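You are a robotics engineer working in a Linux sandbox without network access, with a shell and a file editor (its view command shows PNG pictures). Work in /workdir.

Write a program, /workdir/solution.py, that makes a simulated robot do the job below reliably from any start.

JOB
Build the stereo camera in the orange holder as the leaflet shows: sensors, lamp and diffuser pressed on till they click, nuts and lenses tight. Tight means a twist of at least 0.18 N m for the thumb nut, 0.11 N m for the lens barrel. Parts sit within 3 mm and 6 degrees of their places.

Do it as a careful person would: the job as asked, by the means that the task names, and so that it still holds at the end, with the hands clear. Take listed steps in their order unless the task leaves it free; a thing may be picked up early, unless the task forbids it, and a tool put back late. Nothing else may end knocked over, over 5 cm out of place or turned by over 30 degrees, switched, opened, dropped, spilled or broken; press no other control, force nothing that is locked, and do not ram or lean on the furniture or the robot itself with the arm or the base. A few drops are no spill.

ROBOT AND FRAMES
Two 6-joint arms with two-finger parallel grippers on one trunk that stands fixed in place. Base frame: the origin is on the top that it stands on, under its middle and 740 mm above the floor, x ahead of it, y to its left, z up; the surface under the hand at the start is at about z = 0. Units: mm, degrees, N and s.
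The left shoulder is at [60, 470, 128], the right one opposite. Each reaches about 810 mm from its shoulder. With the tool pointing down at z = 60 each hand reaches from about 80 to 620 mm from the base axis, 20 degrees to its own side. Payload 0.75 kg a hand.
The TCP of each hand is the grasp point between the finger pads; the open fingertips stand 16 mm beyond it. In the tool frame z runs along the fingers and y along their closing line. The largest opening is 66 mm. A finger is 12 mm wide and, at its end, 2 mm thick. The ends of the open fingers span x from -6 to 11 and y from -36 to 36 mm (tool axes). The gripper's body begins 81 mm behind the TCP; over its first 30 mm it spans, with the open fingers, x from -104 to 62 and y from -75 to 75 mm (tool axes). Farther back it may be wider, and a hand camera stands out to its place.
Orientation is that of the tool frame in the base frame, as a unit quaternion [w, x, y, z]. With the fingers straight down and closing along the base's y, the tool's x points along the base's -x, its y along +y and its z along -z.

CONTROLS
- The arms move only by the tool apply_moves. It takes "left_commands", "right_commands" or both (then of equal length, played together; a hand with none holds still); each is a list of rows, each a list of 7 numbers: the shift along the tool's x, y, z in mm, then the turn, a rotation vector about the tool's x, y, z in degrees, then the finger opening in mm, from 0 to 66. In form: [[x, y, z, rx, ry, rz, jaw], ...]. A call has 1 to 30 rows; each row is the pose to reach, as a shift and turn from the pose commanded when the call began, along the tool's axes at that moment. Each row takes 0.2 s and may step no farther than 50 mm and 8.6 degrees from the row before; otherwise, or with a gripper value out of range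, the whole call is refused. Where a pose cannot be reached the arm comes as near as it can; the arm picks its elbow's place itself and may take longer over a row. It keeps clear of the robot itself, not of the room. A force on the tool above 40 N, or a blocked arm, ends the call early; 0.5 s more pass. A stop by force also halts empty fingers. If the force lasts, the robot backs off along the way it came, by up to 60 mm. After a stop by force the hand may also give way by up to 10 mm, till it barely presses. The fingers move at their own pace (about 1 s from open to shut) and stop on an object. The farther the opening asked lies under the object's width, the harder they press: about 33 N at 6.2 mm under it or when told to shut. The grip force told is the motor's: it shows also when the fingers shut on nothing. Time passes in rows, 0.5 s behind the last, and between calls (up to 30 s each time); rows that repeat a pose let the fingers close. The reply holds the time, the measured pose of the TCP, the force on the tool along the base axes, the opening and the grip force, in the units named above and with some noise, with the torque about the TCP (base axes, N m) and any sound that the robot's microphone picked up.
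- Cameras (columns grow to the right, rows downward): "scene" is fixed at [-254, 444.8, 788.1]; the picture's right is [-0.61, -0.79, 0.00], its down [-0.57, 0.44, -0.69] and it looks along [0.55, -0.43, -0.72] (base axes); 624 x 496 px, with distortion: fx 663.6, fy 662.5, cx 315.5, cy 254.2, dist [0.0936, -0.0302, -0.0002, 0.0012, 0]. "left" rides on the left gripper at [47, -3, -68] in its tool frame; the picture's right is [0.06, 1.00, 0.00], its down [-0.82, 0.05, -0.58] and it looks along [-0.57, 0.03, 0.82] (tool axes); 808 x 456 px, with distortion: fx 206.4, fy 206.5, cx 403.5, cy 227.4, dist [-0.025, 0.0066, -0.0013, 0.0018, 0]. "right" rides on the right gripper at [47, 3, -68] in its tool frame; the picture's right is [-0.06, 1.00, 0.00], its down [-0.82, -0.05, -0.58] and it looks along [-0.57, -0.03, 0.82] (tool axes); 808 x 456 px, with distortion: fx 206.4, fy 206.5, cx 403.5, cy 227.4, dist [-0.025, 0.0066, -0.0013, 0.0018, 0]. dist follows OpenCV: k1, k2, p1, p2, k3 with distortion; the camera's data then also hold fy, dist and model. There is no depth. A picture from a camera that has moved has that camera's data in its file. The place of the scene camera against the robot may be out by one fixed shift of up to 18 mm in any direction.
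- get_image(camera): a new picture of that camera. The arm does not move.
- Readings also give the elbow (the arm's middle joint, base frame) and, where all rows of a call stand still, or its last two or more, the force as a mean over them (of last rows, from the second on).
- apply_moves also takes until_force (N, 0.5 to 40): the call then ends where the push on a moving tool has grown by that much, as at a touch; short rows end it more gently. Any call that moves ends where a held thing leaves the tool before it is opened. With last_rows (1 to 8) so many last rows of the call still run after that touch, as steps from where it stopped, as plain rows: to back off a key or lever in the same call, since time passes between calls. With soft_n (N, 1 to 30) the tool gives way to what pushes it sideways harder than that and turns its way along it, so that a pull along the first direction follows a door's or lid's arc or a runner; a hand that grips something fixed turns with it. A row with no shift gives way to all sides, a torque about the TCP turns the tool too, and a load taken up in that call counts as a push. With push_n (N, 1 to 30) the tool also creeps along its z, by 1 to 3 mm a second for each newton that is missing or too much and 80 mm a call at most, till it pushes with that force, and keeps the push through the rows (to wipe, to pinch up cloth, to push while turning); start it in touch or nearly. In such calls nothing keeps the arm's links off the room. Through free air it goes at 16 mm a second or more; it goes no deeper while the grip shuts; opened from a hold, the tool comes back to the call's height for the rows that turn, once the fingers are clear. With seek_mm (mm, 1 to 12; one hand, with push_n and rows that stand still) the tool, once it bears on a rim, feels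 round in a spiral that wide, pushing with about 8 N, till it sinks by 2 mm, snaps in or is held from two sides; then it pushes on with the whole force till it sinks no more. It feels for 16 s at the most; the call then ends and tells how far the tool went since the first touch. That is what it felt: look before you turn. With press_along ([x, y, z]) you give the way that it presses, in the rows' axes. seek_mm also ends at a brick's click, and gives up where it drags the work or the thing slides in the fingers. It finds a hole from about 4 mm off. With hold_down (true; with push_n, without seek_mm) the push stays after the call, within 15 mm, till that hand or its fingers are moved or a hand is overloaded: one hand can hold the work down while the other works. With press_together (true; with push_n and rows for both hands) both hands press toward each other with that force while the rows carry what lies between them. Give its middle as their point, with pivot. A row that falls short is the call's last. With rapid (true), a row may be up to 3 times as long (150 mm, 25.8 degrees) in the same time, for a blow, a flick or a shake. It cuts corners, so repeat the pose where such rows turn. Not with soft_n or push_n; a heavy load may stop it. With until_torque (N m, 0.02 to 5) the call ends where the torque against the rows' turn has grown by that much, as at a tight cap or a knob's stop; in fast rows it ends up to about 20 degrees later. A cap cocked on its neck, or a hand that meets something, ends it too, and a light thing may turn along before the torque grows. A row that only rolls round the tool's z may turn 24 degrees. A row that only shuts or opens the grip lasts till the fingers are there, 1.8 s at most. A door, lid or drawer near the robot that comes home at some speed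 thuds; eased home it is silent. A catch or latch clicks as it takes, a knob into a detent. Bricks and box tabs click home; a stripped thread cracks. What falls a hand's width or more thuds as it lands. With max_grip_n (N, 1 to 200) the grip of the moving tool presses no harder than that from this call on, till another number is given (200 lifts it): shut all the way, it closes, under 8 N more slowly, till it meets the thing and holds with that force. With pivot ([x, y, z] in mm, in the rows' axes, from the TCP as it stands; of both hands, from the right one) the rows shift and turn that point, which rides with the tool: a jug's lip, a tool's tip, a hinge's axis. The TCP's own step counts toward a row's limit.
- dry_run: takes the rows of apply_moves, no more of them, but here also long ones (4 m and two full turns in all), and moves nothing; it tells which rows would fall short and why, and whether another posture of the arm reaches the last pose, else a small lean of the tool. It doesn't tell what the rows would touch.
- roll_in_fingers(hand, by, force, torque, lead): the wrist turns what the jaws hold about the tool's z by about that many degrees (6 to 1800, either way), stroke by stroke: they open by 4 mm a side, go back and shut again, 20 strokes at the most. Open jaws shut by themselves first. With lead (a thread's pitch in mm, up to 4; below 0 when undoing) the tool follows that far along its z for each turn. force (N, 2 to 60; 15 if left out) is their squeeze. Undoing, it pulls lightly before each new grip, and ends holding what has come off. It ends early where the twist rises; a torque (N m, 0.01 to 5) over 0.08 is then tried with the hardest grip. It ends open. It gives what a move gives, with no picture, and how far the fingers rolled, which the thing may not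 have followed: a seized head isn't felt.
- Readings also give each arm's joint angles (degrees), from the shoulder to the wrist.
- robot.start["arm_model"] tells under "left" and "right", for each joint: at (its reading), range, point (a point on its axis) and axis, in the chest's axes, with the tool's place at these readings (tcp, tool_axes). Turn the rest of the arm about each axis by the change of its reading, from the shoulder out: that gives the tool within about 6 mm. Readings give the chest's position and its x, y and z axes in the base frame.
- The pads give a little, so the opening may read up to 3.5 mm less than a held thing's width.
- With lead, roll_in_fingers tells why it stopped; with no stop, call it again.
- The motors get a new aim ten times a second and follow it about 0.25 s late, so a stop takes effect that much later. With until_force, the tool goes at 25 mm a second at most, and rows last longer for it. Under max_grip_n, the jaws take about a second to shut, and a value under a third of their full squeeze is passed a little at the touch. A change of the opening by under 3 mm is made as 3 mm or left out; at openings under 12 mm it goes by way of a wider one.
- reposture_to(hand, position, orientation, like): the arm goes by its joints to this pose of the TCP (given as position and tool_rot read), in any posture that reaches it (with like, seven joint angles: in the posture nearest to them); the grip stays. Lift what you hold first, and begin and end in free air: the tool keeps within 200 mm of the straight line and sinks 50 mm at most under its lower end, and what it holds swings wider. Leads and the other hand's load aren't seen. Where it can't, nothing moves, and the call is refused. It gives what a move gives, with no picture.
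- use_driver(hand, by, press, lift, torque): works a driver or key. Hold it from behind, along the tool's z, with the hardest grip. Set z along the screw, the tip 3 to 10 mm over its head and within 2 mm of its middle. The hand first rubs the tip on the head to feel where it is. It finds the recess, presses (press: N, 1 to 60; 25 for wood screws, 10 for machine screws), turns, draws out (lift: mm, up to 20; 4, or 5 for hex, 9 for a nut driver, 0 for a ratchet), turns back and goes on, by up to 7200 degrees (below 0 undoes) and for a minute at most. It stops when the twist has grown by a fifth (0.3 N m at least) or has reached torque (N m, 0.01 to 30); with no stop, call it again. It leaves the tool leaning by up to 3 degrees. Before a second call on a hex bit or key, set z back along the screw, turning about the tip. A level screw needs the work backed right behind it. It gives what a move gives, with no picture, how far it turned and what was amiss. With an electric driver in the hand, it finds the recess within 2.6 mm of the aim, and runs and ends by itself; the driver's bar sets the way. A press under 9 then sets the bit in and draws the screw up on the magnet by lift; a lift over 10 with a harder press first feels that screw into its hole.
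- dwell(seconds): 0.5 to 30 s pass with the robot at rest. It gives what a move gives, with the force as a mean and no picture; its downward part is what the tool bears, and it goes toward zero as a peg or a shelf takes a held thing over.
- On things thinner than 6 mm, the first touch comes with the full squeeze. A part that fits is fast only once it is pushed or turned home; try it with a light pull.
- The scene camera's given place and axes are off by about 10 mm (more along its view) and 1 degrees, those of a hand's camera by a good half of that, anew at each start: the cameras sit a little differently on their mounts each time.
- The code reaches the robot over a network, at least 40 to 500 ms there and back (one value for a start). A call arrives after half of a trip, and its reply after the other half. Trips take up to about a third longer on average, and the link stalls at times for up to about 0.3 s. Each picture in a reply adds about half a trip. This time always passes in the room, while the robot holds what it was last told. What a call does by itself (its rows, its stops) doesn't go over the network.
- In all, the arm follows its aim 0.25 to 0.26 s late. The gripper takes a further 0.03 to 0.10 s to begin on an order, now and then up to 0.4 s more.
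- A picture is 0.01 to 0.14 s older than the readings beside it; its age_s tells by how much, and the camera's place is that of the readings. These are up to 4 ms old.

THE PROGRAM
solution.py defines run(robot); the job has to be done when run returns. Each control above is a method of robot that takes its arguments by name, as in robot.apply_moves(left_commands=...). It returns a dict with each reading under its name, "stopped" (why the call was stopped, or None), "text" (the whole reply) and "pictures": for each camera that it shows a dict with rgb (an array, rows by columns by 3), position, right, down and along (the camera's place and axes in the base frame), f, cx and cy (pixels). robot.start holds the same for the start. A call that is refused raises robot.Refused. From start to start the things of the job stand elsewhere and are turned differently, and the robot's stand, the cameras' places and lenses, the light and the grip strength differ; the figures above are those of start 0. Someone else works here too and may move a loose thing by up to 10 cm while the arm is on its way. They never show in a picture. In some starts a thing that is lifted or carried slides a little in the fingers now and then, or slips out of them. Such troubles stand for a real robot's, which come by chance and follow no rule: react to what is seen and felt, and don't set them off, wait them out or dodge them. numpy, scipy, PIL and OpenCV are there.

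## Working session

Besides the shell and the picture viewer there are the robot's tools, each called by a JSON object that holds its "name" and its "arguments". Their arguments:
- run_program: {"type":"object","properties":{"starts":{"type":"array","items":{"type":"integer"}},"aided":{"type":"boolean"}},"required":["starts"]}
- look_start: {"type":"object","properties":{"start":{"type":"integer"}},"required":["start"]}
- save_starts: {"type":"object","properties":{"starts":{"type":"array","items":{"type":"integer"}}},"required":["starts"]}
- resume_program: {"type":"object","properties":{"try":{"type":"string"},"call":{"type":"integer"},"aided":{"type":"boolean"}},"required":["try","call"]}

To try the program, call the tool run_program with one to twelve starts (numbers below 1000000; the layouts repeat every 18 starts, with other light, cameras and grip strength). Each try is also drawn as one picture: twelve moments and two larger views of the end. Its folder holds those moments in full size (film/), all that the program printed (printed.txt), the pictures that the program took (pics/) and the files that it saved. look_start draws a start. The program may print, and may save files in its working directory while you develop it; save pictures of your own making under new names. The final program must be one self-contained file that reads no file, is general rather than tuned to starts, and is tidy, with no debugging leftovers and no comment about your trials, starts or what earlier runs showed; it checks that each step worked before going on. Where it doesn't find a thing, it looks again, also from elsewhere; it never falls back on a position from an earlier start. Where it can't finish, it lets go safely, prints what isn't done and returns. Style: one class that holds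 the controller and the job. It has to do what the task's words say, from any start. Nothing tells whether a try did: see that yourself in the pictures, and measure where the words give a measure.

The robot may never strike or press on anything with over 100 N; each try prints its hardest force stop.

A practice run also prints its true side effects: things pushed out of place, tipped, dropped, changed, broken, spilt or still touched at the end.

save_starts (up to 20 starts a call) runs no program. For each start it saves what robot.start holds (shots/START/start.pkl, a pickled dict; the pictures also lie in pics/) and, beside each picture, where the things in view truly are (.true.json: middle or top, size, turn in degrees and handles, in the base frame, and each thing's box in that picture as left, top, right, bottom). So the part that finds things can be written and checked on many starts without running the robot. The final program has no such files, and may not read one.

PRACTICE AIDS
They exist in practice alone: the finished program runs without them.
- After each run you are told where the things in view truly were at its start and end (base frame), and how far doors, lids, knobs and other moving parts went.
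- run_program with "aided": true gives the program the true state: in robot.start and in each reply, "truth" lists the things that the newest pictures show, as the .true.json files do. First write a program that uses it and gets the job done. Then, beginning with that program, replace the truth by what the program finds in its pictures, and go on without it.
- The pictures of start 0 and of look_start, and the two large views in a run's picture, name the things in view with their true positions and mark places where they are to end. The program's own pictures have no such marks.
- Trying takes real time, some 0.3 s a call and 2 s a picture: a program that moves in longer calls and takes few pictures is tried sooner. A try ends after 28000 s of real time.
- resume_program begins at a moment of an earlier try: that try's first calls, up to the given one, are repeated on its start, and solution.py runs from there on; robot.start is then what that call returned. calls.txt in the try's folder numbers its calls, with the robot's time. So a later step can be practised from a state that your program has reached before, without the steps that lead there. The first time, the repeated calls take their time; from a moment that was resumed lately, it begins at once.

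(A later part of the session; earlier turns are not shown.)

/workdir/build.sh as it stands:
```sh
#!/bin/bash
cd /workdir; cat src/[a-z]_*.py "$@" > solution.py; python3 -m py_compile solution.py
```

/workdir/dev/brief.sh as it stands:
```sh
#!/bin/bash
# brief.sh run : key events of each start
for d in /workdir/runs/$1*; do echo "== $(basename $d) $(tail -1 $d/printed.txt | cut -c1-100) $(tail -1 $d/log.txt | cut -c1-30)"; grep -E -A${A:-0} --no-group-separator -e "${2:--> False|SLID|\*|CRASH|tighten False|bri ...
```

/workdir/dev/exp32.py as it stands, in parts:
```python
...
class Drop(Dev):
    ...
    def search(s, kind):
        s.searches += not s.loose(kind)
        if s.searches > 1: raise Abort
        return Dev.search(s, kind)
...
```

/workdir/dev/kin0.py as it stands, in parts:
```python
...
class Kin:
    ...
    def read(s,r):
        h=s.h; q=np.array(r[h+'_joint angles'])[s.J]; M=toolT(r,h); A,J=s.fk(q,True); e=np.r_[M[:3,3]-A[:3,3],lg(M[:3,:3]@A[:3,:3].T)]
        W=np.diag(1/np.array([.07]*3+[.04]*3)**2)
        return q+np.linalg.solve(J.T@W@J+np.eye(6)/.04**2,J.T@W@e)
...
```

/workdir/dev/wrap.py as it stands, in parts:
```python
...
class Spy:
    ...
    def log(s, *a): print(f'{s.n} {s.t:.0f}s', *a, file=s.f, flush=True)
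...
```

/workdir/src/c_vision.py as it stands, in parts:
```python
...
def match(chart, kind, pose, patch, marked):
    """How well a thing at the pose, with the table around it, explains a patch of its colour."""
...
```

{"name": "run_program", "arguments": {"starts": [138,139,140,141,142,143,144,145,146,147,148,149], "aided": true}}

```text
start 138: the program ran to its end; ended at 1078 s after 537 calls; force stops 0; side effects: none; picture: runs/058_start138/film.png
truly, at the start (base frame, mm): camera housing middle [269.0, 44.0, 24.0], turned 96.0 degrees; camera board middle [391.0, 308.0, 8.0], turned 44.0 degrees; camera cover middle [555.0, -321.0, 15.0], turned -23.0 degrees; image sensor middle [473.0, 83.0, 7.0], turned -3.0 degrees; thumb nut middle [149.0, -57.0, 6.0], turned 167.0 degrees; lens barrel middle [461.0, -73.0, 14.0], turned -44.0 degrees; image sensor middle [161.0, 125.0, 7.0], turned -111.0 degrees; thumb nut middle [234.0, -440.0, 6.0], turned 152.0 degrees; lens barrel middle [178.0, -246.0, 14.0], turned -63.0 degrees; fill lamp middle [374.0, -326.0, 11.0], turned 55.0 degrees; lamp diffuser middle [386.0, -178.0, 8.0], turned 157.0 degrees; camera leaflet middle [612.0, 43.0, 133.0], turned -92.0 degrees
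truly, at the end (base frame, mm): camera housing middle [390.0, -20.0, 32.0], turned 90.0 degrees; camera cover middle [390.0, -20.0, 36.0], turned 90.0 degrees; thumb nut middle [390.0, 62.0, 51.0], turned -174.0 degrees; lens barrel middle [390.0, -56.0, 59.0], turned 1.0 degrees; thumb nut middle [390.0, -102.0, 51.0], turned 146.0 degrees; lens barrel middle [390.0, 16.0, 59.0], turned -116.0 degrees; fill lamp middle [390.0, -20.0, 55.0], turned 128.0 degrees; lamp diffuser middle [390.0, -20.0, 69.0], turned 169.0 degrees
The camera is built.

start 139: the program ran to its end; ended at 1019 s after 508 calls; force stops 0; side effects: none; picture: runs/058_start139/film.png
truly, at the start (base frame, mm): camera housing middle [477.0, 365.0, 24.0], turned 36.0 degrees; camera board middle [153.0, 69.0, 8.0], turned 40.0 degrees; camera cover middle [344.0, -206.0, 15.0], turned 83.0 degrees; image sensor middle [106.0, 276.0, 7.0], turned -146.0 degrees; thumb nut middle [407.0, -353.0, 6.0], turned -169.0 degrees; lens barrel middle [80.0, -120.0, 14.0], turned 66.0 degrees; image sensor middle [180.0, 188.0, 7.0], turned -175.0 degrees; thumb nut middle [357.0, 7.0, 6.0], turned -80.0 degrees; lens barrel middle [423.0, -265.0, 14.0], turned 3.0 degrees; fill lamp middle [201.0, -275.0, 11.0], turned 72.0 degrees; lamp diffuser middle [202.0, -101.0, 8.0], turned 82.0 degrees; camera leaflet middle [529.0, 33.0, 133.0], turned -94.0 degrees
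truly, at the end (base frame, mm): camera housing middle [290.0, 30.0, 32.0], turned -90.0 degrees; camera cover middle [291.0, 30.0, 36.0], turned 90.0 degrees; thumb nut middle [290.0, -52.0, 51.0], turned -142.0 degrees; lens barrel middle [291.0, -6.0, 59.0], turned 55.0 degrees; thumb nut middle [290.0, 112.0, 51.0], turned -103.0 degrees; lens barrel middle [291.0, 66.0, 59.0], turned 0.0 degrees; fill lamp middle [291.0, 30.0, 55.0], turned 52.0 degrees; lamp diffuser middle [291.0, 30.0, 69.0], turned 94.0 degrees
The camera is built.

start 140: the program ran to its end; ended at 923 s after 487 calls; force stops 0; side effects: none; picture: runs/058_start140/film.png
truly, at the start (base frame, mm): camera housing middle [45.0, 179.0, 24.0], turned -89.0 degrees; camera board middle [235.0, 359.0, 8.0], turned 16.0 degrees; camera cover middle [330.0, -23.0, 15.0], turned 97.0 degrees; image sensor middle [312.0, 108.0, 7.0], turned 134.0 degrees; thumb nut middle [268.0, -199.0, 6.0], turned -21.0 degrees; lens barrel middle [231.0, -475.0, 14.0], turned -95.0 degrees; image sensor middle [230.0, 189.0, 7.0], turned -45.0 degrees; thumb nut middle [178.0, -34.0, 6.0], turned -30.0 degrees; lens barrel middle [137.0, -355.0, 14.0], turned -50.0 degrees; fill lamp middle [131.0, -190.0, 11.0], turned -59.0 degrees; lamp diffuser middle [343.0, -228.0, 8.0], turned -33.0 degrees; camera leaflet middle [489.0, -20.0, 133.0], turned -90.0 degrees
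truly, at the end (base frame, mm): camera housing middle [239.0, -21.0, 32.0], turned -90.0 degrees; camera cover middle [239.0, -20.0, 36.0], turned 90.0 degrees; thumb nut middle [239.0, -103.0, 51.0], turned -17.0 degrees; lens barrel middle [239.0, 16.0, 59.0], turned -47.0 degrees; image sensor middle [239.0, 16.0, 33.0], turned -90.0 degrees; thumb nut middle [239.0, 61.0, 51.0], turned -49.0 degrees; lens barrel middle [239.0, -56.0, 59.0], turned 15.0 degrees; fill lamp middle [239.0, -20.0, 55.0], turned -92.0 degrees; lamp diffuser middle [239.0, -20.0, 69.0], turned -1.0 degrees
The camera is built.

start 141: the program ran to its end; ended at 1417 s after 610 calls; force stops 0; side effects: none; picture: runs/058_start141/film.png
truly, at the start (base frame, mm): camera housing middle [-4.0, 281.0, 24.0], turned 67.0 degrees; camera board middle [208.0, 363.0, 8.0], turned 64.0 degrees; camera cover middle [485.0, -253.0, 15.0], turned -56.0 degrees; image sensor middle [347.0, 115.0, 7.0], turned -93.0 degrees; thumb nut middle [137.0, 71.0, 6.0], turned -170.0 degrees; lens barrel middle [126.0, -280.0, 14.0], turned 124.0 degrees; image sensor middle [474.0, 427.0, 7.0], turned 67.0 degrees; thumb nut middle [198.0, 74.0, 6.0], turned -119.0 degrees; lens barrel middle [374.0, -246.0, 14.0], turned 154.0 degrees; fill lamp middle [166.0, -9.0, 11.0], turned -106.0 degrees; lamp diffuser middle [329.0, -378.0, 8.0], turned -101.0 degrees; camera leaflet middle [502.0, 132.0, 133.0], turned -99.0 degrees
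truly, at the end (base frame, mm): camera housing middle [290.0, 80.0, 32.0], turned 90.0 degrees; camera cover middle [290.0, 80.0, 36.0], turned -90.0 degrees; thumb nut middle [290.0, 162.0, 51.0], turned -173.0 degrees; lens barrel middle [290.0, 44.0, 59.0], turned -146.0 degrees; thumb nut middle [290.0, -2.0, 51.0], turned -144.0 degrees; lens barrel middle [290.0, 116.0, 59.0], turned 126.0 degrees; fill lamp middle [290.0, 80.0, 55.0], turned -106.0 degrees; lamp diffuser middle [290.0, 80.0, 69.0], turned -41.0 degrees; camera leaflet middle [502.0, 132.0, 133.0], turned -99.0 degrees
The camera is built.

start 142: the program ran to its end; ended at 1115 s after 574 calls; force stops 0; side effects: none; picture: runs/058_start142/film.png
truly, at the start (base frame, mm): camera housing middle [200.0, 381.0, 24.0], turned 90.0 degrees; camera board middle [210.0, 78.0, 8.0], turned -14.0 degrees; camera cover middle [393.0, -333.0, 15.0], turned 58.0 degrees; image sensor middle [521.0, 381.0, 7.0], turned -133.0 degrees; thumb nut middle [454.0, 100.0, 6.0], turned -19.0 degrees; lens barrel middle [188.0, -44.0, 14.0], turned 133.0 degrees; image sensor middle [459.0, 367.0, 7.0], turned 5.0 degrees; thumb nut middle [248.0, -303.0, 6.0], turned 93.0 degrees; lens barrel middle [468.0, -19.0, 14.0], turned 162.0 degrees; fill lamp middle [309.0, -79.0, 11.0], turned 69.0 degrees; lamp diffuser middle [473.0, -144.0, 8.0], turned 145.0 degrees; camera leaflet middle [640.0, 34.0, 133.0], turned -91.0 degrees
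truly, at the end (base frame, mm): camera housing middle [390.0, 30.0, 32.0], turned 90.0 degrees; camera cover middle [390.0, 31.0, 36.0], turned 90.0 degrees; thumb nut middle [390.0, 112.0, 51.0], turned -46.0 degrees; lens barrel middle [390.0, 67.0, 59.0], turned 100.0 degrees; thumb nut middle [390.0, -52.0, 51.0], turned 92.0 degrees; lens barrel middle [390.0, -5.0, 59.0], turned 153.0 degrees; fill lamp middle [390.0, 31.0, 55.0], turned 25.0 degrees; lamp diffuser middle [390.0, 31.0, 69.0], turned -151.0 degrees
The camera is built.

start 143: the program ran to its end; ended at 1095 s after 560 calls; force stops 0; side effects: none; picture: runs/058_start143/film.png
truly, at the start (base frame, mm): camera housing middle [215.0, 257.0, 24.0], turned 147.0 degrees; camera board middle [374.0, 335.0, 8.0], turned 93.0 degrees; camera cover middle [596.0, -324.0, 15.0], turned -85.0 degrees; image sensor middle [253.0, 115.0, 7.0], turned -55.0 degrees; thumb nut middle [314.0, -81.0, 6.0], turned 106.0 degrees; lens barrel middle [475.0, -368.0, 14.0], turned 161.0 degrees; image sensor middle [443.0, 268.0, 7.0], turned 51.0 degrees; thumb nut middle [248.0, 2.0, 6.0], turned -44.0 degrees; lens barrel middle [446.0, -156.0, 14.0], turned 88.0 degrees; fill lamp middle [169.0, -24.0, 11.0], turned -122.0 degrees; lamp diffuser middle [100.0, -257.0, 8.0], turned -27.0 degrees; camera leaflet middle [617.0, 49.0, 133.0], turned -91.0 degrees
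truly, at the end (base frame, mm): camera housing middle [390.0, 30.0, 32.0], turned 90.0 degrees; camera cover middle [389.0, 30.0, 36.0], turned 90.0 degrees; thumb nut middle [389.0, -52.0, 51.0], turned 20.0 degrees; lens barrel middle [389.0, -6.0, 59.0], turned -141.0 degrees; thumb nut middle [390.0, 112.0, 51.0], turned -55.0 degrees; lens barrel middle [389.0, 66.0, 59.0], turned 142.0 degrees; fill lamp middle [389.0, 30.0, 55.0], turned -109.0 degrees; lamp diffuser middle [389.0, 30.0, 69.0], turned -15.0 degrees
The camera is built.

start 144: the program ran to its end; ended at 1049 s after 525 calls; force stops 0; side effects: none; picture: runs/058_start144/film.png
truly, at the start (base frame, mm): camera housing middle [132.0, 188.0, 24.0], turned -130.0 degrees; camera board middle [311.0, 212.0, 8.0], turned -56.0 degrees; camera cover middle [376.0, -246.0, 15.0], turned -85.0 degrees; image sensor middle [412.0, 130.0, 7.0], turned 37.0 degrees; thumb nut middle [227.0, -75.0, 6.0], turned -1.0 degrees; lens barrel middle [178.0, -365.0, 14.0], turned 51.0 degrees; image sensor middle [462.0, 266.0, 7.0], turned 33.0 degrees; thumb nut middle [227.0, -468.0, 6.0], turned -120.0 degrees; lens barrel middle [415.0, -78.0, 14.0], turned -175.0 degrees; fill lamp middle [462.0, -1.0, 11.0], turned 164.0 degrees; lamp diffuser middle [206.0, -128.0, 8.0], turned -179.0 degrees; camera leaflet middle [589.0, -20.0, 133.0], turned -90.0 degrees
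truly, at the end (base frame, mm): camera housing middle [341.0, -20.0, 32.0], turned -90.0 degrees; camera cover middle [340.0, -20.0, 36.0], turned -90.0 degrees; image sensor middle [340.0, 16.0, 33.0], turned 0.0 degrees; thumb nut middle [341.0, 62.0, 51.0], turned -6.0 degrees; lens barrel middle [340.0, -56.0, 59.0], turned 53.0 degrees; thumb nut middle [340.0, -102.0, 51.0], turned -88.0 degrees; lens barrel middle [340.0, 16.0, 59.0], turned -153.0 degrees; fill lamp middle [340.0, -20.0, 55.0], turned -151.0 degrees; lamp diffuser middle [340.0, -20.0, 69.0], turned 168.0 degrees
The camera is built.

start 145: the program ran to its end; ended at 1035 s after 517 calls; force stops 0; side effects: none; picture: runs/058_start145/film.png
truly, at the start (base frame, mm): camera housing middle [47.0, 264.0, 24.0], turned -12.0 degrees; camera board middle [339.0, 405.0, 8.0], turned -62.0 degrees; camera cover middle [477.0, -189.0, 15.0], turned 112.0 degrees; image sensor middle [510.0, 521.0, 7.0], turned 117.0 degrees; thumb nut middle [275.0, 280.0, 6.0], turned 168.0 degrees; lens barrel middle [259.0, -265.0, 14.0], turned -164.0 degrees; image sensor middle [277.0, 192.0, 7.0], turned -141.0 degrees; thumb nut middle [247.0, 87.0, 6.0], turned -35.0 degrees; lens barrel middle [155.0, 132.0, 14.0], turned -11.0 degrees; fill lamp middle [237.0, -108.0, 11.0], turned -178.0 degrees; lamp diffuser middle [229.0, -26.0, 8.0], turned 26.0 degrees; camera leaflet middle [534.0, 234.0, 133.0], turned -94.0 degrees
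truly, at the end (base frame, mm): camera housing middle [339.0, 130.0, 32.0], turned -90.0 degrees; camera cover middle [340.0, 130.0, 36.0], turned -90.0 degrees; thumb nut middle [339.0, 48.0, 51.0], turned 68.0 degrees; lens barrel middle [340.0, 94.0, 59.0], turned -163.0 degrees; thumb nut middle [340.0, 212.0, 51.0], turned -27.0 degrees; lens barrel middle [340.0, 166.0, 59.0], turned 16.0 degrees; fill lamp middle [340.0, 130.0, 55.0], turned 138.0 degrees; lamp diffuser middle [340.0, 130.0, 69.0], turned 44.0 degrees; camera leaflet middle [534.0, 234.0, 133.0], turned -94.0 degrees
The camera is built.

start 146: the program ran to its end; ended at 1033 s after 499 calls; force stops 0; side effects: none; picture: runs/058_start146/film.png
truly, at the start (base frame, mm): camera housing middle [101.0, 276.0, 24.0], turned -92.0 degrees; camera board middle [448.0, 355.0, 8.0], turned 4.0 degrees; camera cover middle [403.0, -389.0, 15.0], turned 142.0 degrees; image sensor middle [259.0, 91.0, 7.0], turned -145.0 degrees; thumb nut middle [130.0, -203.0, 6.0], turned 159.0 degrees; lens barrel middle [172.0, -97.0, 14.0], turned -87.0 degrees; image sensor middle [374.0, 163.0, 7.0], turned 77.0 degrees; thumb nut middle [165.0, -152.0, 6.0], turned -119.0 degrees; lens barrel middle [251.0, 12.0, 14.0], turned 91.0 degrees; fill lamp middle [378.0, -214.0, 11.0], turned -160.0 degrees; lamp diffuser middle [268.0, -323.0, 8.0], turned -180.0 degrees; camera leaflet middle [571.0, -40.0, 133.0], turned -90.0 degrees
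truly, at the end (base frame, mm): camera housing middle [340.0, -21.0, 32.0], turned -90.0 degrees; camera cover middle [340.0, -20.0, 36.0], turned -90.0 degrees; thumb nut middle [340.0, -103.0, 51.0], turned 117.0 degrees; lens barrel middle [340.0, 16.0, 59.0], turned -151.0 degrees; thumb nut middle [340.0, 61.0, 51.0], turned -124.0 degrees; lens barrel middle [340.0, -56.0, 59.0], turned 80.0 degrees; fill lamp middle [340.0, -20.0, 55.0], turned -98.0 degrees; lamp diffuser middle [340.0, -20.0, 69.0], turned -155.0 degrees
The camera is built.

start 147: the program ran to its end; ended at 1255 s after 573 calls; force stops 0; side effects: none; picture: runs/058_start147/film.png
truly, at the start (base frame, mm): camera housing middle [200.0, 130.0, 24.0], turned 120.0 degrees; camera board middle [407.0, 347.0, 8.0], turned 76.0 degrees; camera cover middle [568.0, -343.0, 15.0], turned 161.0 degrees; image sensor middle [309.0, -12.0, 7.0], turned -111.0 degrees; thumb nut middle [195.0, -48.0, 6.0], turned 89.0 degrees; lens barrel middle [390.0, -172.0, 14.0], turned 3.0 degrees; image sensor middle [557.0, 274.0, 7.0], turned -71.0 degrees; thumb nut middle [332.0, -137.0, 6.0], turned -129.0 degrees; lens barrel middle [155.0, -314.0, 14.0], turned -89.0 degrees; fill lamp middle [315.0, -404.0, 11.0], turned 146.0 degrees; lamp diffuser middle [361.0, -287.0, 8.0], turned 33.0 degrees; camera leaflet middle [639.0, -20.0, 133.0], turned -90.0 degrees
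truly, at the end (base frame, mm): camera housing middle [390.0, -20.0, 32.0], turned -90.0 degrees; camera cover middle [390.0, -19.0, 36.0], turned -90.0 degrees; thumb nut middle [390.0, -102.0, 51.0], turned 44.0 degrees; lens barrel middle [391.0, -55.0, 59.0], turned -2.0 degrees; thumb nut middle [390.0, 62.0, 51.0], turned -100.0 degrees; lens barrel middle [390.0, 17.0, 59.0], turned -21.0 degrees; fill lamp middle [391.0, -19.0, 55.0], turned -151.0 degrees; lamp diffuser middle [391.0, -19.0, 69.0], turned 48.0 degrees
The camera is built.

start 148: the program ran to its end; ended at 1109 s after 546 calls; force stops 0; side effects: none; picture: runs/058_start148/film.png
truly, at the start (base frame, mm): camera housing middle [62.0, 276.0, 24.0], turned 69.0 degrees; camera board middle [333.0, 371.0, 8.0], turned -85.0 degrees; camera cover middle [404.0, -260.0, 15.0], turned 9.0 degrees; thumb nut middle [235.0, -301.0, 6.0], turned -45.0 degrees; lens barrel middle [183.0, -131.0, 14.0], turned -49.0 degrees; image sensor middle [400.0, 469.0, 7.0], turned -79.0 degrees; thumb nut middle [127.0, -80.0, 6.0], turned 73.0 degrees; lens barrel middle [175.0, 63.0, 14.0], turned -173.0 degrees; fill lamp middle [413.0, -12.0, 11.0], turned -101.0 degrees; lamp diffuser middle [357.0, -103.0, 8.0], turned 164.0 degrees; camera leaflet middle [543.0, 179.0, 133.0], turned -91.0 degrees
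truly, at the end (base frame, mm): camera housing middle [289.0, 80.0, 32.0], turned 90.0 degrees; camera cover middle [290.0, 81.0, 36.0], turned -90.0 degrees; thumb nut middle [289.0, -2.0, 51.0], turned -41.0 degrees; lens barrel middle [290.0, 45.0, 59.0], turned -62.0 degrees; thumb nut middle [289.0, 162.0, 51.0], turned 72.0 degrees; lens barrel middle [290.0, 117.0, 59.0], turned 92.0 degrees; fill lamp middle [290.0, 81.0, 55.0], turned -155.0 degrees; lamp diffuser middle [290.0, 81.0, 69.0], turned -151.0 degrees; camera leaflet middle [543.0, 179.0, 133.0], turned -91.0 degrees
The camera is built.

start 149: the program ran to its end; ended at 1174 s after 574 calls; force stops 0; side effects: none; picture: runs/058_start149/film.png
truly, at the start (base frame, mm): camera housing middle [180.0, 341.0, 24.0], turned -16.0 degrees; camera board middle [381.0, 1.0, 8.0], turned 101.0 degrees; camera cover middle [412.0, -238.0, 15.0], turned -86.0 degrees; image sensor middle [289.0, 192.0, 7.0], turned 72.0 degrees; thumb nut middle [270.0, -108.0, 6.0], turned 8.0 degrees; lens barrel middle [212.0, -400.0, 14.0], turned -58.0 degrees; image sensor middle [152.0, 216.0, 7.0], turned 106.0 degrees; thumb nut middle [329.0, -203.0, 6.0], turned 168.0 degrees; lens barrel middle [338.0, -132.0, 14.0], turned 22.0 degrees; fill lamp middle [252.0, -234.0, 11.0], turned -119.0 degrees; lamp diffuser middle [202.0, -329.0, 8.0], turned -99.0 degrees; camera leaflet middle [536.0, 140.0, 133.0], turned -90.0 degrees
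truly, at the end (base frame, mm): camera housing middle [290.0, 30.0, 32.0], turned -90.0 degrees; camera cover middle [289.0, 30.0, 36.0], turned -90.0 degrees; thumb nut middle [290.0, -52.0, 51.0], turned -24.0 degrees; lens barrel middle [289.0, -6.0, 59.0], turned -11.0 degrees; thumb nut middle [290.0, 112.0, 51.0], turned -177.0 degrees; lens barrel middle [289.0, 66.0, 59.0], turned 5.0 degrees; fill lamp middle [289.0, 30.0, 55.0], turned -146.0 degrees; lamp diffuser middle [289.0, 30.0, 69.0], turned -43.0 degrees; camera leaflet middle [536.0, 140.0, 133.0], turned -90.0 degrees
The camera is built.
```

```bash
cd /workdir; N=6 W=120 dev/brief.sh 058
```

```text
== 058_start138 The camera is built. 537 1078s END
67 131s   SLID True [-0.   0.2 -0.   0.1  0.1 -0.1] w 23.0
69 139s   SLID True [ 0.  -0.2 -0.   0.1 -0.1  0.1] w 23.0
74 151s bring_near  board [181.   -0.6   0.    0.    0.  -30. ] -> None 
142 299s bring_near  sensor [179.9  -1.2   0.    0.    0.    0. ] -> None 
407 827s bring_near  lens [180.3   0.2   0.    0.    0.  165. ] -> None 
515 1036s   SLID True [ 0.4  0.  -1.4 -0.  -1.9 -0. ] w 16.8
== 058_start139 The camera is built. 508 1019s END
133 263s bring_near  cover [165.7  31.    0.    0.    0.   90.1] -> None 
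317 630s bring_near  lens [179.9   0.2   0.    0.    0.   74.8] -> None 
392 789s   SLID True [-0.9 -0.2 -0.8  0.3 -0.2 -0. ] w 26.6
442 887s bring_near  lamp [ 180.2    0.7    0.    -0.    -0.  -150. ] -> None 
== 058_start140 The camera is built. 487 923s END
64 126s   SLID True [-0.   0.   3.2  0.   0.2 -0.3] w 22.9
88 174s   SLID True [ 0.1 -0.   1.5  0.1 -0.5 -0.2] w 21.3
93 185s bring_near  sensor [165.   13.8   0.    0.    0.   89.9] -> None 
323 624s   SLID True [-0.4  0.  -0.1 -0.1  0.4 -0. ] w 26.2
374 718s bring_near  lens [ 163.6   17.3    0.    -0.    -0.  -120.2] -> None 
388 748s   SLID True [-0.1  0.   0.4  0.   0.2 -0. ] w 26.2
== 058_start141 The camera is built. 610 1417s END
39 89s   SLID True [ -1.6   0.1   0.7   0.1 -11.2  -0.1] w 53.5
42 98s   SLID True [ -1.8  -0.1   1.2   0.6 -11.7   0.2] w 53.4
44 103s    lowered False [-0.   0.2 13.4  0.2 -0.  -0.1] F[ 2. -4. -0.] w53.4 g29.2
44 103s install l housing [  -9.3    0.3   20.3   35.8   -1.4 -176.3] holder [293.1  77.8   0.   -0.    0.   90.1] [0. 0
47 117s   SLID True [-1.6 -0.1  5.7 -0.3 -0.7  0.1] w 53.2
65 165s   SLID True [-0.7 -0.1  0.9  0.2 -1.  -0.1] w 53.4
== 058_start142 The camera is built. 574 1115s END
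45 83s bring_near  housing [150.2 -90.8   0.    0.    0.  120. ] -> None 
56 107s   SLID True [-0.3  0.1  1.   0.4 -2.1  0.5] w 53.6
76 143s pick l board [211.5  80.8   0.   -0.    0.  166. ] grip24/1 -> False F[-1.  2. -1.] w37.6 g0.0
164 311s bring_near  cover [194.9  29.2   0.    0.    0.  179.9] -> None 
410 782s pick r lens [ 468.1  -15.9   -0.     0.    -0.  -172.8] grip27/9 -> False F[ 8.  9. -0.] w40.7 g0.1
410 782s bring_near  lens [ 468.1  -15.9   -0.     0.    -0.  -172.8] -> None 
== 058_start143 The camera is built. 560 1095s END
152 295s bring_near  cover [ 180.1   59.2    0.    -0.    -0.  -149.9] -> None 
258 499s   SLID True [-0.4  0.1 -0.   0.2 -5.5  0. ] w 24.5
342 668s bring_near  lens [ 223.9    0.6    0.    -0.    -0.  -149.8] -> None 
526 1027s bring_near  diffuser [179.9  -0.5   0.    0.    0.  179.6] -> None 
== 058_start144 The camera is built. 525 1049s END
43 86s   SLID True [ 0.1 -0.3 -1.1 -0.7 -0.3  0.1] w 53.7
121 242s bring_near  sensor [181.    0.4   0.    0.    0.   90.1] -> None 
402 809s bring_near  lens [ 180.2    0.     0.    -0.    -0.  -150.2] -> None 
464 928s   SLID True [-0.1  0.1  0.5  0.1 -0.2 -0.2] w 17.0
471 947s bring_near  lamp [ 180.4    1.2    0.    -0.    -0.  -135. ] -> None 
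== 058_start145 The camera is built. 517 1035s END
107 219s   SLID True [ 0.2 -0.   2.8 -0.   1.2  0.3] w 20.9
112 231s bring_near  sensor [181.    0.4   0.    0.    0.   -0.1] -> None 
149 308s bring_near  cover [164.6 -15.    0.   -0.   -0.  -90.2] -> None 
383 762s bring_near  lens [ 181.2   -0.3    0.    -0.    -0.  -150.3] -> None 
453 909s bring_near  lamp [ 180.7    0.9    0.    -0.    -0.  -165.2] -> None 
== 058_start146 The camera is built. 499 1033s END
37 78s   SLID True [-0.2  0.   0.5  0.1 -1.4 -0.1] w 53.5
46 101s   SLID True [-0.6  0.2 -1.4 -0.1 -0.2  0.2] w 53.5
50 107s   SLID True [-0.9  0.  -1.1  0.  -0.3 -0.2] w 53.5
89 193s bring_near  sensor [179.8   0.3   0.    0.    0.   90.2] -> None 
248 528s bring_near  nut [179.4   0.7   0.    0.    0.  135.2] -> None 
253 542s pick l nut [ 178.9    1.3   -0.    -0.    -0.  -169.9] grip24.5/1 -> False F[ 1.  0. -2.] w38.1 g0.1
== 058_start147 The camera is built. 573 1255s END
45 98s bring_near  housing [ 179.5   15.7    0.    -0.    -0.  -180. ] -> None 
76 168s pick l board [409.4 347.6   0.    0.   -0.   76.1] grip24/9 -> False F[-2.  0. -1.] w37.7 g0.1
76 168s bring_near  board [409.4 347.6   0.    0.   -0.   76.1] -> None 
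78 172s inspect l board None -> False 
78 172s bring_near  board None -> None 
96 215s bring_near  board [180.9  15.6   0.    0.    0.   30.1] -> None 
== 058_start148 The camera is built. 546 1109s END
37 76s   SLID True [ -1.7  -0.1   0.9  -0.1 -10.1   0. ] w 53.6
39 82s   SLID True [ -2.3  -0.    0.6  -0.2 -16.    0.1] w 53.6
41 87s    lowered False [ 0.5 -0.9 13.5 -0.   0.2  0.2] F[-3.  5. -2.] w53.6 g30.7
41 87s install l housing [  -9.1   -0.2   19.4   40.4    0.4 -175.3] holder [292.1  80.6   0.    0.    0.   90.1] [0. 0.
157 319s bring_near  cover [164.7 -14.1   0.    0.    0.  -60. ] -> None 
400 802s bring_near  lens [ 181.3   -0.2    0.    -0.    -0.  -165. ] -> None 
== 058_start149 The camera is built. 574 1174s END
41 74s   SLID True [ -1.6  -0.   -0.1   0.1 -12.5  -0. ] w 53.6
43 82s   SLID True [0. 0. 0. 0. 0. 0.] w 53.6
48 94s bring_near  housing [180.3  -1.7   0.    0.    0.   89.7] -> None 
58 111s   SLID True [-0.3 -0.   0.   0.1  0.  -0.1] w 53.6
60 115s   SLID True [-0.  -0.1 -0.   0.1 -0.  -0. ] w 53.6
65 127s   SLID True [ 0.2 -0.1  3.4 -0.7 -3.  -0.3] w 53.6
```

```bash
cd /workdir; for s in 148 141 149; do echo == $s; awk '/MARK task 0/{f=1} /MARK task 1/{f=0} f' runs/058_start$s/log.txt | grep -v "travel\|orient" | cut -c1-125 | sed -E 's/ +/ /g' | head -24; done
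```

```text
== 148
28 45s MARK task 0 housing
31 62s fit l 0.90 d [ 0.4 0.2 -0.7 -0.1 -0. -0. ] hold:0.95 hous:0.88
31 62s inspect l housing [ 62.7 277. 0. -0. -0. 69.4] -> True 
33 69s fit l 0.83 d [-0.5 -0.3 -0.8 0. 0. 0. ] hold:0.79 hous:0.84
37 76s fit l 0.52 d [ 0.1 -0. -0.1 -0. 0. -0.1] hold:0.95 hous:0.40
37 76s fit l 0.86 d [ 0.1 -0. -0.1 -0. 0. -0.1] hold:0.95 hous:0.83
37 76s SLID True [ -1.7 -0.1 0.9 -0.1 -10.1 0. ] w 53.6
37 76s pick l housing [ -5.5 -0.1 20.2 15.6 0.1 -179.3] grip54/1 -> True F[ 1. -4. -4.] w53.6 g31.4
39 82s fit l 0.35 d [-0. -0. 0.1 0. 0. 0. ] hold:0.68 hous:0.28
39 82s fit l 0.85 d [0.3 0.3 0.9 0.1 0. 0. ] hold:0.95 hous:0.83
39 82s SLID True [ -2.3 -0. 0.6 -0.2 -16. 0.1] w 53.6
39 82s MARK high housing
41 87s fit l 0.82 d [ 0.6 0.1 0.2 -0. 0.1 0. ] hold:0.80 hous:0.84
41 87s lowered False [ 0.5 -0.9 13.5 -0. 0.2 0.2] F[-3. 5. -2.] w53.6 g30.7
41 87s truth [291, 80]z22 90 t0
41 87s install l housing [ -9.1 -0.2 19.4 40.4 0.4 -175.3] holder [292.1 80.6 0. 0. 0. 90.1] [0. 0. 8.] 
44 97s fit l 0.89 d [ 0.1 -0.2 0.2 0. -0.1 -0. ] hold:0.98 hous:0.86
47 104s bear_down l 4 -> 11.0 F[-4. 16. -2.] w53.6 g30.7
49 107s leave_behind l -> None F[ 5. -17. 0.] w65.6 g0.0
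49 107s put_down l -> None F[ 5. -17. 0.] w65.6 g0.0
51 111s fit l 0.92 d [ 0. -0.2 0.3 -0.1 -0.1 -0. ] hold:1.00 hous:0.88
51 111s inspect l housing [164.3 -17.1 -0. -0. -0. 120.2] -> True 
53 116s fit l 0.84 d [-0.3 -0.4 0.2 -0. 0. 0.1] hold:1.00 hous:0.80
58 124s fit l 0.84 d [-0. 0. 0. 0. -0. -0.] hold:1.00 hous:0.80
== 141
29 54s MARK task 0 housing
33 73s fit l 0.88 d [ 0.6 0.8 -1. -0.1 -0. 0. ] hold:0.93 hous:0.86
33 73s inspect l housing [ -2.5 279.2 0. -0. -0. 67. ] -> True 
35 81s fit l 0.75 d [-0.1 0. 0.2 -0.1 0. -0. ] hous:0.75
39 89s fit l 0.36 d [-0. -0.2 -0.1 0.1 0.1 -0. ] hold:0.42 hous:0.34
39 89s fit l 0.83 d [-0.1 -0.2 -0.1 0.1 0.1 0. ] hold:0.42 hous:0.82
39 89s SLID True [ -1.6 0.1 0.7 0.1 -11.2 -0.1] w 53.5
39 89s pick l housing [ -6.4 0.1 20.2 -17.6 0.2 179. ] grip54/1 -> True F[-0. -1. -6.] w53.5 g28.8
42 98s fit l 0.37 d [ 0.7 0.1 -0. 0.1 0.1 0.1] hold:0.59 hous:0.28
42 98s fit l 0.87 d [0.7 0.1 0.2 0.1 0. 0.1] hold:0.93 hous:0.86
42 98s SLID True [ -1.8 -0.1 1.2 0.6 -11.7 0.2] w 53.4
42 98s MARK high housing
44 103s fit l 0.85 d [-0. -0.1 -0.1 0.1 0. 0.1] hold:0.97 hous:0.77
44 103s lowered False [-0. 0.2 13.4 0.2 -0. -0.1] F[ 2. -4. -0.] w53.4 g29.2
44 103s truth [290, 79]z21 90 t1
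44 103s install l housing [ -9.3 0.3 20.3 35.8 -1.4 -176.3] holder [293.1 77.8 0. -0. 0. 90.1] [0. 0. 8.]
47 117s fit l 0.48 d [ 0.6 -0.5 -0.2 -0. 0.1 -0. ] hold:1.00 hous:0.23
47 117s fit l 0.85 d [ 0.6 -0.5 -0.2 -0. 0.1 -0. ] hold:0.99 hous:0.78
47 117s SLID True [-1.6 -0.1 5.7 -0.3 -0.7 0.1] w 53.2
50 124s bear_down l 4 -> 11.0 F[-1. 3. -0.] w53.4 g28.9
52 129s leave_behind l -> None F[ 5. -17. -1.] w66.0 g0.1
52 129s put_down l -> None F[ 5. -17. -1.] w66.0 g0.1
55 138s fit l 0.82 d [-0.1 0.1 -0.1 0.1 0. 0. ] hold:1.00 hous:0.78
55 138s inspect l housing [ 150.8 -89.4 0. -0. -0. -180. ] -> True 
== 149
28 44s MARK task 0 housing
31 57s fit l 0.85 d [ 0.9 -0.5 1.2 0.1 0. -0.2] hold:0.94 hous:0.83
31 57s inspect l housing [181.6 343.5 -0. -0. -0. 163.8] -> True 
33 60s fit l 0.86 d [ 0.1 -0.1 0.1 0.1 0.1 -0. ] hold:0.94 hous:0.84
33 60s inspect l housing [181.8 343.2 -0. -0. -0. 163.9] -> True 
35 64s fit l 0.83 d [ 0.9 -1.2 -0.7 0. 0.1 -0. ] hous:0.83
41 74s fit l 0.26 d [ 0. 0. 0. 0. -0. -0.] hous:0.26
41 74s fit l 0.84 d [ 0. -0. -0. -0. -0. -0.] hous:0.84
41 74s SLID True [ -1.6 -0. -0.1 0.1 -12.5 -0. ] w 53.6
41 74s pick l housing [-10.2 0. 18. -42.5 0.2 174.9] grip54/9 -> True F[ 3. -5. -5.] w53.6 g33.2
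43 82s fit l 0.41 d [ 0.4 -0.3 0.6 -0. -0. -0. ] hold:1.00 hous:0.25
43 82s fit l 0.42 d [ 0.4 -0.3 0.5 -0. -0. -0. ] hold:1.00 hous:0.26
43 82s SLID True [0. 0. 0. 0. 0. 0.] w 53.6
46 90s bear_down l 4 -> 6.7 F[-1. 9. -1.] w53.6 g33.1
48 94s leave_behind l -> None F[ 1. -7. 2.] w65.7 g0.1
48 94s put_down l -> None F[ 1. -7. 2.] w65.7 g0.1
48 94s bring_near housing [180.3 -1.7 0. 0. 0. 89.7] -> None 
50 96s fit l 0.87 d [ 0.2 -0. 0.1 0. -0.1 0. ] hold:1.00 hous:0.82
50 96s inspect l housing [180.9 -2.9 0. 0. 0. 90.4] -> True 
52 100s fit l 0.74 d [ 0.7 0. 0.7 0.1 0. -0. ] hold:1.00 hous:0.66
56 107s fit l 0.78 d [-0.2 0. -0.1 -0. 0.1 0. ] hold:1.00 hous:0.72
56 107s pick l housing [ -2.5 0.2 17.6 0.3 -0.2 -180. ] grip54/1 -> True F[-0. 4. -4.] w53.6 g33.2
58 111s fit l 0.72 d [ 0.4 -0.1 -0.1 -0.1 -0. -0. ] hold:1.00 hous:0.67
58 111s fit l 0.70 d [ 0.4 -0.1 -0.1 -0.1 -0. -0. ] hold:1.00 hous:0.65
```

```bash
cd /workdir; cat > dev/pitch.py <<'E'
import glob,re,sys,numpy as np
from scipy.spatial.transform import Rotation as R
kind=sys.argv[1]
def six(l):
    v=np.array(re.search(r'\[([^]]*)\]',l).group(1).split(),float); M=R.from_rotvec(v[3:],degrees=True).as_matrix()
    t=M.T@v[:3]; tip=v[:3]-M@[0,0,16]-M@[3,0,0]*1
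    return v,M,tip
for pat in sys.argv[2:]:
  for d in sorted(glob.glob(f'/workdir/runs/{pat}*')):
    out=[]
    for l in open(d+'/log.txt'):
        m=re.match(rf'\d+ \d+s (pick|install) (\w) {kind} \[',l)
        if m and m.group(1)=='pick' and '-> True' in l:
            v,M,tip=six(l); pitch=np.degrees(np.arcsin(M[2,0])); sg=np.sign(M[0,0])
            out.append(f"{m.group(2)} x{tip[0]*sg:+.1f} z{tip[2]:.1f} p{pitch:+.0f} g{l.split(' g')[-1].strip()[:2]}"+('L' if '/9' in l else ''))
        elif 'SLID' in l and out and float(l.split('w ')[-1])>45 and cur==kind:
            out[-1]+=' s'+re.search(r'\[([^]]*)\]',l).group(1).split()[4] if 'True' in l else ' OUT'
        if 'MARK task' in l: cur=l.split()[-1]
    print(d[-3:],' | '.join(out))
E
python3 dev/pitch.py housing 047 050 058 | cut -c1-170
```

```text
100 l x+0.3 z3.6 p+0 g30
t89 l x+0.2 z3.4 p+0 g33
t90 l x+0.4 z3.7 p+0 g24
t91 l x+0.3 z4.5 p-0 g32 s-0.1
t92 l x+0.2 z2.7 p+0 g33 s-1.
t93 l x-0.8 z3.6 p-0 g29L | r x-0.2 z2.2 p-0 g28
t94 l x+0.4 z3.5 p-0 g28 s10.3 s12. s0. | l x-0.5 z4.8 p+0 g28
t95 l x+0.3 z5.5 p-22 g33L s-14.8 | l x+0.2 z3.8 p+0 g32
t96 l x+0.4 z4.1 p-0 g32 s-0.1
t97 l x+0.1 z4.1 p+0 g23
t98 l x-0.1 z4.1 p-0 g27 s-0.7
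t99 l x+0.0 z3.0 p-0 g32 | l x-0.5 z2.7 p-0 g32 s-0.9 s-0.2 | l x-0.1 z3.9 p+0 g32 s-0.6 s-0.3 s-0.1
101 l x+36.0 z9.4 p-30 g30L | l x+0.2 z2.1 p-0 g29
102 r x-0.9 z3.7 p-0 g25
103 l x-0.2 z2.3 p+0 g32 s-0.8
104 l x+0.6 z3.8 p+0 g32
105 l x+0.7 z4.4 p-0 g33 s-10.2 s-11.6 | l x-0.2 z4.0 p-0 g32
106 l x-36.0 z7.5 p-15 g33L | l x+1.0 z3.7 p+0 g32 s0.5 s-0.8
107 l x-0.6 z3.4 p-0 g30 s0.9
108 l x-0.1 z3.1 p-0 g30
109 l x-0.2 z3.9 p+0 g31
110 l x-0.3 z3.5 p+0 g23
111 l x-0.5 z3.8 p+0 g21L | r x-0.1 z2.3 p+0 g21
t89 l x-0.3 z4.5 p+0 g32
138 r x-0.6 z1.8 p-0 g32
139 l x-0.4 z4.3 p-0 g27
140 l x-0.1 z3.2 p-1 g32
141 l x+0.3 z5.1 p-11 g28 s-11.7 s-0.7 | l x+0.1 z5.1 p-0 g29 s-1.
142 l x+35.9 z7.8 p-15 g28L s-2.1 | l x+0.3 z3.9 p-2 g29
143 l x+0.3 z2.4 p-0 g28
144 l x-0.1 z2.9 p-0 g32 s-0.3
145 l x-0.4 z3.5 p-1 g33
146 l x-0.8 z3.5 p-1 g27 s-0.2 s-0.3
147 l x+0.4 z3.0 p-0 g29L | r x+0.3 z4.1 p-1 g28
148 l x-0.2 z5.0 p-10 g31 s-16. | l x+0.2 z3.9 p+0 g30
149 l x+0.2 z5.2 p-27 g33L s0. | l x-0.6 z1.6 p-0 g33 s0. s-0. s-3.
```

```bash
cd /workdir; grep -h "tighten" runs/058*/log.txt | awk '{print $4,$6,$7}' | sort -k3 -n | tr '\n' ';' | cut -c1-1500; python3 -m pyflakes solution.py 2>&1 | head -3; ./build.sh; awk 'length>120' solution.py | wc -l; wc solution.py
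```

```text
True 14 0.05;True 14 0.12;True 11 0.13;True 16 0.13;True 17 0.13;True 19 0.15;True 10 0.2;True 20 0.2;True 13 0.21;True 13 0.21;True 20 0.21;True 23 0.22;True 15 0.23;True 17 0.23;True 22 0.23;True 14 0.24;True 14 0.24;True 14 0.24;True 16 0.24;True 22 0.25;True 9 0.25;True 12 0.26;True 14 0.27;True 11 0.29;True 17 0.31;True 9 0.31;True 12 0.32;True 14 0.32;True 10 0.33;True 21 0.34;True 24 0.34;True 11 0.35;True 14 0.35;True 19 0.35;True 27 0.36;True 12 0.37;True 16 0.37;True 19 0.37;True 22 0.37;True 14 0.38;True 9 0.39;True 12 0.4;True 17 0.4;True 11 0.43;True 11 0.45;True 14 0.47;True 9 0.5;True 9 0.54;
python3.13: No module named pyflakes
18
 1858 11935 96638 solution.py
```

```bash
cd /workdir; cat > dev/twist.py <<'E'
import glob,re,sys,numpy as np
res={'nut':[], 'lens':[]}
for pat in sys.argv[1:]:
  for d in sorted(glob.glob(f'/workdir/runs/{pat}*')):
    free=[]
    for l in open(d+'/log.txt'):
        w=l.split()
        if 'MARK high' in l: kind=w[-1]; free=[]
        if len(w)>5 and w[2]=='stroke' and w[4]=='True': free.append(float(w[5]))
        if len(w)>5 and w[2]=='tighten' and w[3]=='True' and free: res[kind].append((round(float(w[6])-np.median(free[-3:]),2),float(l.split(' g')[-1]),d[-3:]))
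for k,v in res.items():
    v.sort(); a=np.array([x[0] for x in v]); print(k,len(v),np.percentile(a,[0,5,25,50,75,100]),v[:8])
E
python3 dev/twist.py 047 050 058; grep -h -B12 -A3 "tighten True by 14 0.05" runs/058*/log.txt | cut -c1-140
```

```text
nut 69 [-0.07   0.168  0.29   0.32   0.36   0.45 ] [(np.float64(-0.07), 33.4, 't91'), (np.float64(0.08), 26.7, '146'), (np.float64(0.12), 33.3, '140'), (np.float64(0.16), 33.5, 't99'), (np.float64(0.18), 27.8, '139'), (np.float64(0.21), 28.8, '141'), (np.float64(0.23), 25.5, 't90'), (np.float64(0.24), 22.4, '111')]
lens 68 [-0.02    0.0935  0.17    0.21    0.31    0.5   ] [(np.float64(-0.02), 32.4, '104'), (np.float64(0.02), 29.1, '147'), (np.float64(0.07), 33.4, '149'), (np.float64(0.09), 28.4, '143'), (np.float64(0.1), 28.9, '147'), (np.float64(0.12), 33.7, '104'), (np.float64(0.13), 26.4, '102'), (np.float64(0.13), 32.7, '103')]
410 907s   stroke 298 True 0.03 h 2.1 tool [ 0.5 -0.9 30.6] F[-1. -1.  0.] w26.3 g29.3
413 913s   from tool [ 0.5 -0.7 30.9] F[-5. -5. -0.] w26.3 g28.5
414 917s   stroke 299 True 0.01 h 1.4 tool [ 0.7 -0.7 30.5] F[2. 2. 0.] w26.3 g28.7
417 924s   from tool [ 0.3 -0.6 30.9] F[-1. -2.  0.] w26.0 g28.2
418 928s   stroke 299 True 0.03 h 0.7 tool [ 0.7 -0.1 30.3] F[-2. -4. -4.] w26.0 g28.9
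421 934s   fit r 0.78 d [0.  0.  0.  0.  0.  0.1] hold:0.95 hous:0.88 cove:0.70 nut:0.82 lens:0.80
423 938s   from tool [ 0.7 -0.3 28.6] F[-4. -4. -0.] w26.0 g29.9
424 941s    * apply_moves stopped in row 12 (right hand): the torque grew by the amount asked; the commanded pose is now the measured on {}
424 941s   stroke 200 False -0.09 h 0.0 tool [ 2.3 -2.  28.8] F[-3. -4.  1.] w26.0 g28.6
428 944s   fit r 0.82 d [ 0.1 -0.1  0.2  0.  -0.1 -0.1] hold:0.91 hous:0.93 cove:0.68 nut:0.88 nut:0.85 lens:0.87
430 949s    truth [391, -55]z45 4 t0 [155, -314]z0 -89 t0
431 950s    * apply_moves stopped in row 3 (right hand): the torque grew by the amount asked; the commanded pose is now the measured one {}
432 952s   tighten True by 14 0.05 h -0.0 tool [ 0.3  0.1 29.1] F[-2. -1.  1.] w26.3 g29.1
432 952s screw  -> tight 
432 952s    release [ 0.   0.1 -0.   0.2  0.2  0. ] F[-2. -1.  1.] w26.3 g29.1
435 956s   fit r 0.85 d [ 0.1  0.   0.   0.  -0.1 -0. ] hold:0.93 hous:0.88 cove:0.81 nut:0.95 nut:0.77 lens:0.89
```

```bash
cd /workdir; cat > dev/twist.py <<'E'
import glob,re,sys,numpy as np
res={'nut':[], 'lens':[]}
def T(l): return [tuple(map(float,m)) for m in re.findall(r'\[(-?\d+), (-?\d+)\]z(-?[\d.]+) (-?[\d.]+) t',l)]
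for pat in sys.argv[1:]:
  for d in sorted(glob.glob(f'/workdir/runs/{pat}*')):
    free=[]; pend=None; last=[]
    for l in open(d+'/log.txt'):
        w=l.split()
        if 'MARK high' in l: kind=w[-1]; free=[]; pend=None
        if len(w)>5 and w[2]=='stroke' and w[4]=='True': free.append(float(w[5]))
        if len(w)>5 and w[2]=='stroke' and w[4]=='False' and free: st=round(float(w[5])-np.median(free[-3:]),2)
        if len(w)>2 and w[2]=='truth':
            if pend:
                dd=[(a[3]-b[3]+180)%360-180 for a in last for b in T(l) if abs(a[0]-b[0])+abs(a[1]-b[1])<6 and a[2]>30]
                if dd: res[kind].append((pend[0],pend[1],int(max(dd,key=abs)),st,pend[2],d[-3:]))
                pend=None
            last=T(l)
        if len(w)>5 and w[2]=='tighten' and w[3]=='True' and free: pend=(round(float(w[6])-np.median(free[-3:]),2),int(w[5]),int(float(l.split(' g')[-1])))
for k,v in res.items():
    v.sort(); print(k,len(v),'(growth, wrist, part, stroke growth, grip)'); print(*[' '.join(map(str,x)) for x in v[:10]+v[30:36]+v[-4:]],sep=' | ')
    print(' part turn',np.percentile([x[2] for x in v],[0,25,50,75,100]),' wrist-part',np.percentile([x[1]-x[2] for x in v],[0,10,25,50,75,100]))
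E
python3 dev/twist.py 047 050 058
```

```text
nut 69 (growth, wrist, part, stroke growth, grip)
-0.07 14 4 -0.22 33 t91 | 0.08 11 1 -0.28 26 146 | 0.12 19 12 -0.24 33 140 | 0.16 9 0 -0.32 33 t99 | 0.18 13 0 -0.24 27 139 | 0.21 12 0 -0.18 28 141 | 0.23 13 6 -0.26 25 t90 | 0.24 10 1 -0.12 26 102 | 0.24 10 2 -0.26 22 111 | 0.24 15 1 -0.2 23 110 | 0.31 15 9 -0.18 27 t94 | 0.31 16 13 -0.15 33 t92 | 0.31 20 15 -0.16 32 105 | 0.32 11 1 -0.33 27 143 | 0.32 18 13 -0.16 22 t97 | 0.32 20 16 -0.19 31 107 | 0.42 12 0 0.0 33 t96 | 0.43 11 9 -0.18 31 107 | 0.43 14 4 -0.39 33 145 | 0.45 11 1 -0.16 33 106
 part turn [ 0.  1.  4. 11. 26.]  wrist-part [ 2.  3.  5.  9. 11. 22.]
lens 68 (growth, wrist, part, stroke growth, grip)
-0.02 14 7 -0.15 32 104 | 0.02 14 6 -0.12 29 147 | 0.07 17 11 -0.15 33 149 | 0.09 16 8 -0.13 28 143 | 0.1 14 9 -0.15 28 147 | 0.12 14 8 -0.13 33 104 | 0.13 15 13 -0.15 32 103 | 0.13 16 10 -0.13 26 102 | 0.13 17 11 -0.15 33 106 | 0.15 10 5 -0.19 31 148 | 0.21 17 10 -0.15 33 138 | 0.21 17 17 -0.13 32 105 | 0.21 17 18 -0.09 33 t96 | 0.21 19 13 -0.13 29 t93 | 0.21 23 15 -0.1 24 t90 | 0.21 24 15 -0.04 30 109 | 0.47 9 6 -0.22 33 t92 | 0.48 9 4 -0.24 33 103 | 0.48 12 9 -0.21 30 107 | 0.5 9 6 -0.24 33 145
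 part turn [ 0.  7. 10. 14. 20.]  wrist-part [-1.  0.  1.  4.  7. 12.]
```

```bash
cd /workdir; grep -n '.\{121,\}' src/*.py | cut -c5-; cat > dev/unused.py <<'E'
import ast,collections
t=ast.parse(open('/workdir/solution.py').read())
used=collections.Counter(n.id for n in ast.walk(t) if isinstance(n,ast.Name) and isinstance(n.ctx,ast.Load))
used.update(n.attr for n in ast.walk(t) if isinstance(n,ast.Attribute) and isinstance(n.ctx,ast.Load))
for n in ast.walk(t):
    if isinstance(n,ast.FunctionDef):
        if not used[n.name]: print('func',n.name)
        loc=collections.Counter(m.id for m in ast.walk(n) if isinstance(m,ast.Name) and isinstance(m.ctx,ast.Load))
        for a in [x.arg for x in n.args.args]+[m.id for m in ast.walk(n) if isinstance(m,ast.Name) and isinstance(m.ctx,ast.Store)]:
            if not loc[a] and a not in('_','self'): print('local',n.name,a)
    if isinstance(n,ast.Attribute) and isinstance(n.ctx,ast.Store) and not used[n.attr]: print('attr',n.attr)
for n in t.body:
    if isinstance(n,ast.Assign):
        for m in ast.walk(n.targets[0]):
            if isinstance(m,ast.Name) and not used[m.id]: print('const',m.id)
    if isinstance(n,(ast.Import,ast.ImportFrom)):
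        for a in n.names:
            if not used[a.asname or a.name]: print('import',a.name)
E
python3 dev/unused.py
```

```text
b_shapes.py:95:FINGER_SECTIONS = [(16, -2, 9, 2), (4, -6, 11, 7), (-9, -11, 14, 13), (-22, -16, 17, 19), (-34, -20, 20, 26), (-50, -26, 22, 33),
c_vision.py:217:        poses = [start, *(start @ upright(yaw=yaw) @ lying(kind, tilt) for tilt in tilts for yaw in (yaws if tilt < 180 else [0]))]
c_vision.py:246:    random, span = np.random.default_rng(0), np.array([120, 80, 35, 40, 40, 180] if is_long(kind) else [120, 50, 35, 5, 5, 180])
c_vision.py:253:        scores = -0.1 * np.maximum(floor + min(kind.size) / 2 - 2 - trials[:, 2], 0) - 0.15 * norm(trials[:, 3:5] / span[3], axis=1)
c_vision.py:255:            inner, outer = np.hsplit(sample(image, project(view, mapped(inv(camera) @ holder, spots)), cv2.INTER_LINEAR), 2)
d_estimate.py:181:        shown = (points[:, 2] > 15) & (np.abs(points[:, 0]) < 2.1 * points[:, 2]) & in_sight(view, project(view, points))
e_motion.py:65:        if not self.send(arm, in_rows(arm.aim, [self.aim_for(arm, joints) for joints in [*led, led[-1], led[-1], path[-1]]])):
f_find.py:166:        for rise, offset, change in itertools.product((0, 40, 90), offsets, (0, 30, -30, 60, -60, 90, -90, 135, -135, 180)):
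f_find.py:229:        if seen and is_perched(kind, self.pose(part)) and all(norm((self.pose(part) - other)[:3, 3]) > 11 for _, other in alike):
g_pick.py:21:        grasps = [ground @ upright(grip.x, 0, grip.tips + 0.1 * abs(lean), yaw) @ leaning(lean) @ pointing_down(yaw=side)
g_pick.py:60:        if self.nudge(arm, grasp, across=1.0, up=1.3, yaw=1.5, tries=3) or self.nudge(arm, grasp, across=1.8, up=2.3, yaw=3):
h_place.py:41:        for k, size in enumerate([*np.linspace(0.6, WIGGLE, 16), 0.8 * WIGGLE, 0.6 * WIGGLE, 0.4 * WIGGLE, 0.2 * WIGGLE, 0]):
h_place.py:55:            self.nudge(arm, self.goal_for(aimed, entry + 4.5), across=0.55, up=2.5, yaw=0.35 if is_long(part.kind) else 1.5, tries=3)
h_place.py:66:        body = np.array([[x, y, 4] for x in np.linspace(-length / 2, length / 2, 13) for y in (-width / 2, 0, width / 2)])
h_place.py:68:        for x, y, yaw in itertools.product(range(60, 440, 15), range(-300, 301, 15), range(0, 180, 30) if is_long(part.kind) else [0]):
h_place.py:81:        attitudes = [pointing_down() @ leaning(lean) @ self.hold_of(arm, part) for lean in range(-MOST_LEAN, MOST_LEAN + 1)]
j_job.py:17:            self.mislay(next(part for part in self.parts if part.kind is kind and part.carrier is None), self.pose(self.holder))
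j_job.py:37:        arm = next((arm for grip in self.grips_to_move(part) for arm in arms if self.first_grip(arm, part, [grip])), arms[0])
func run
func __init__
```

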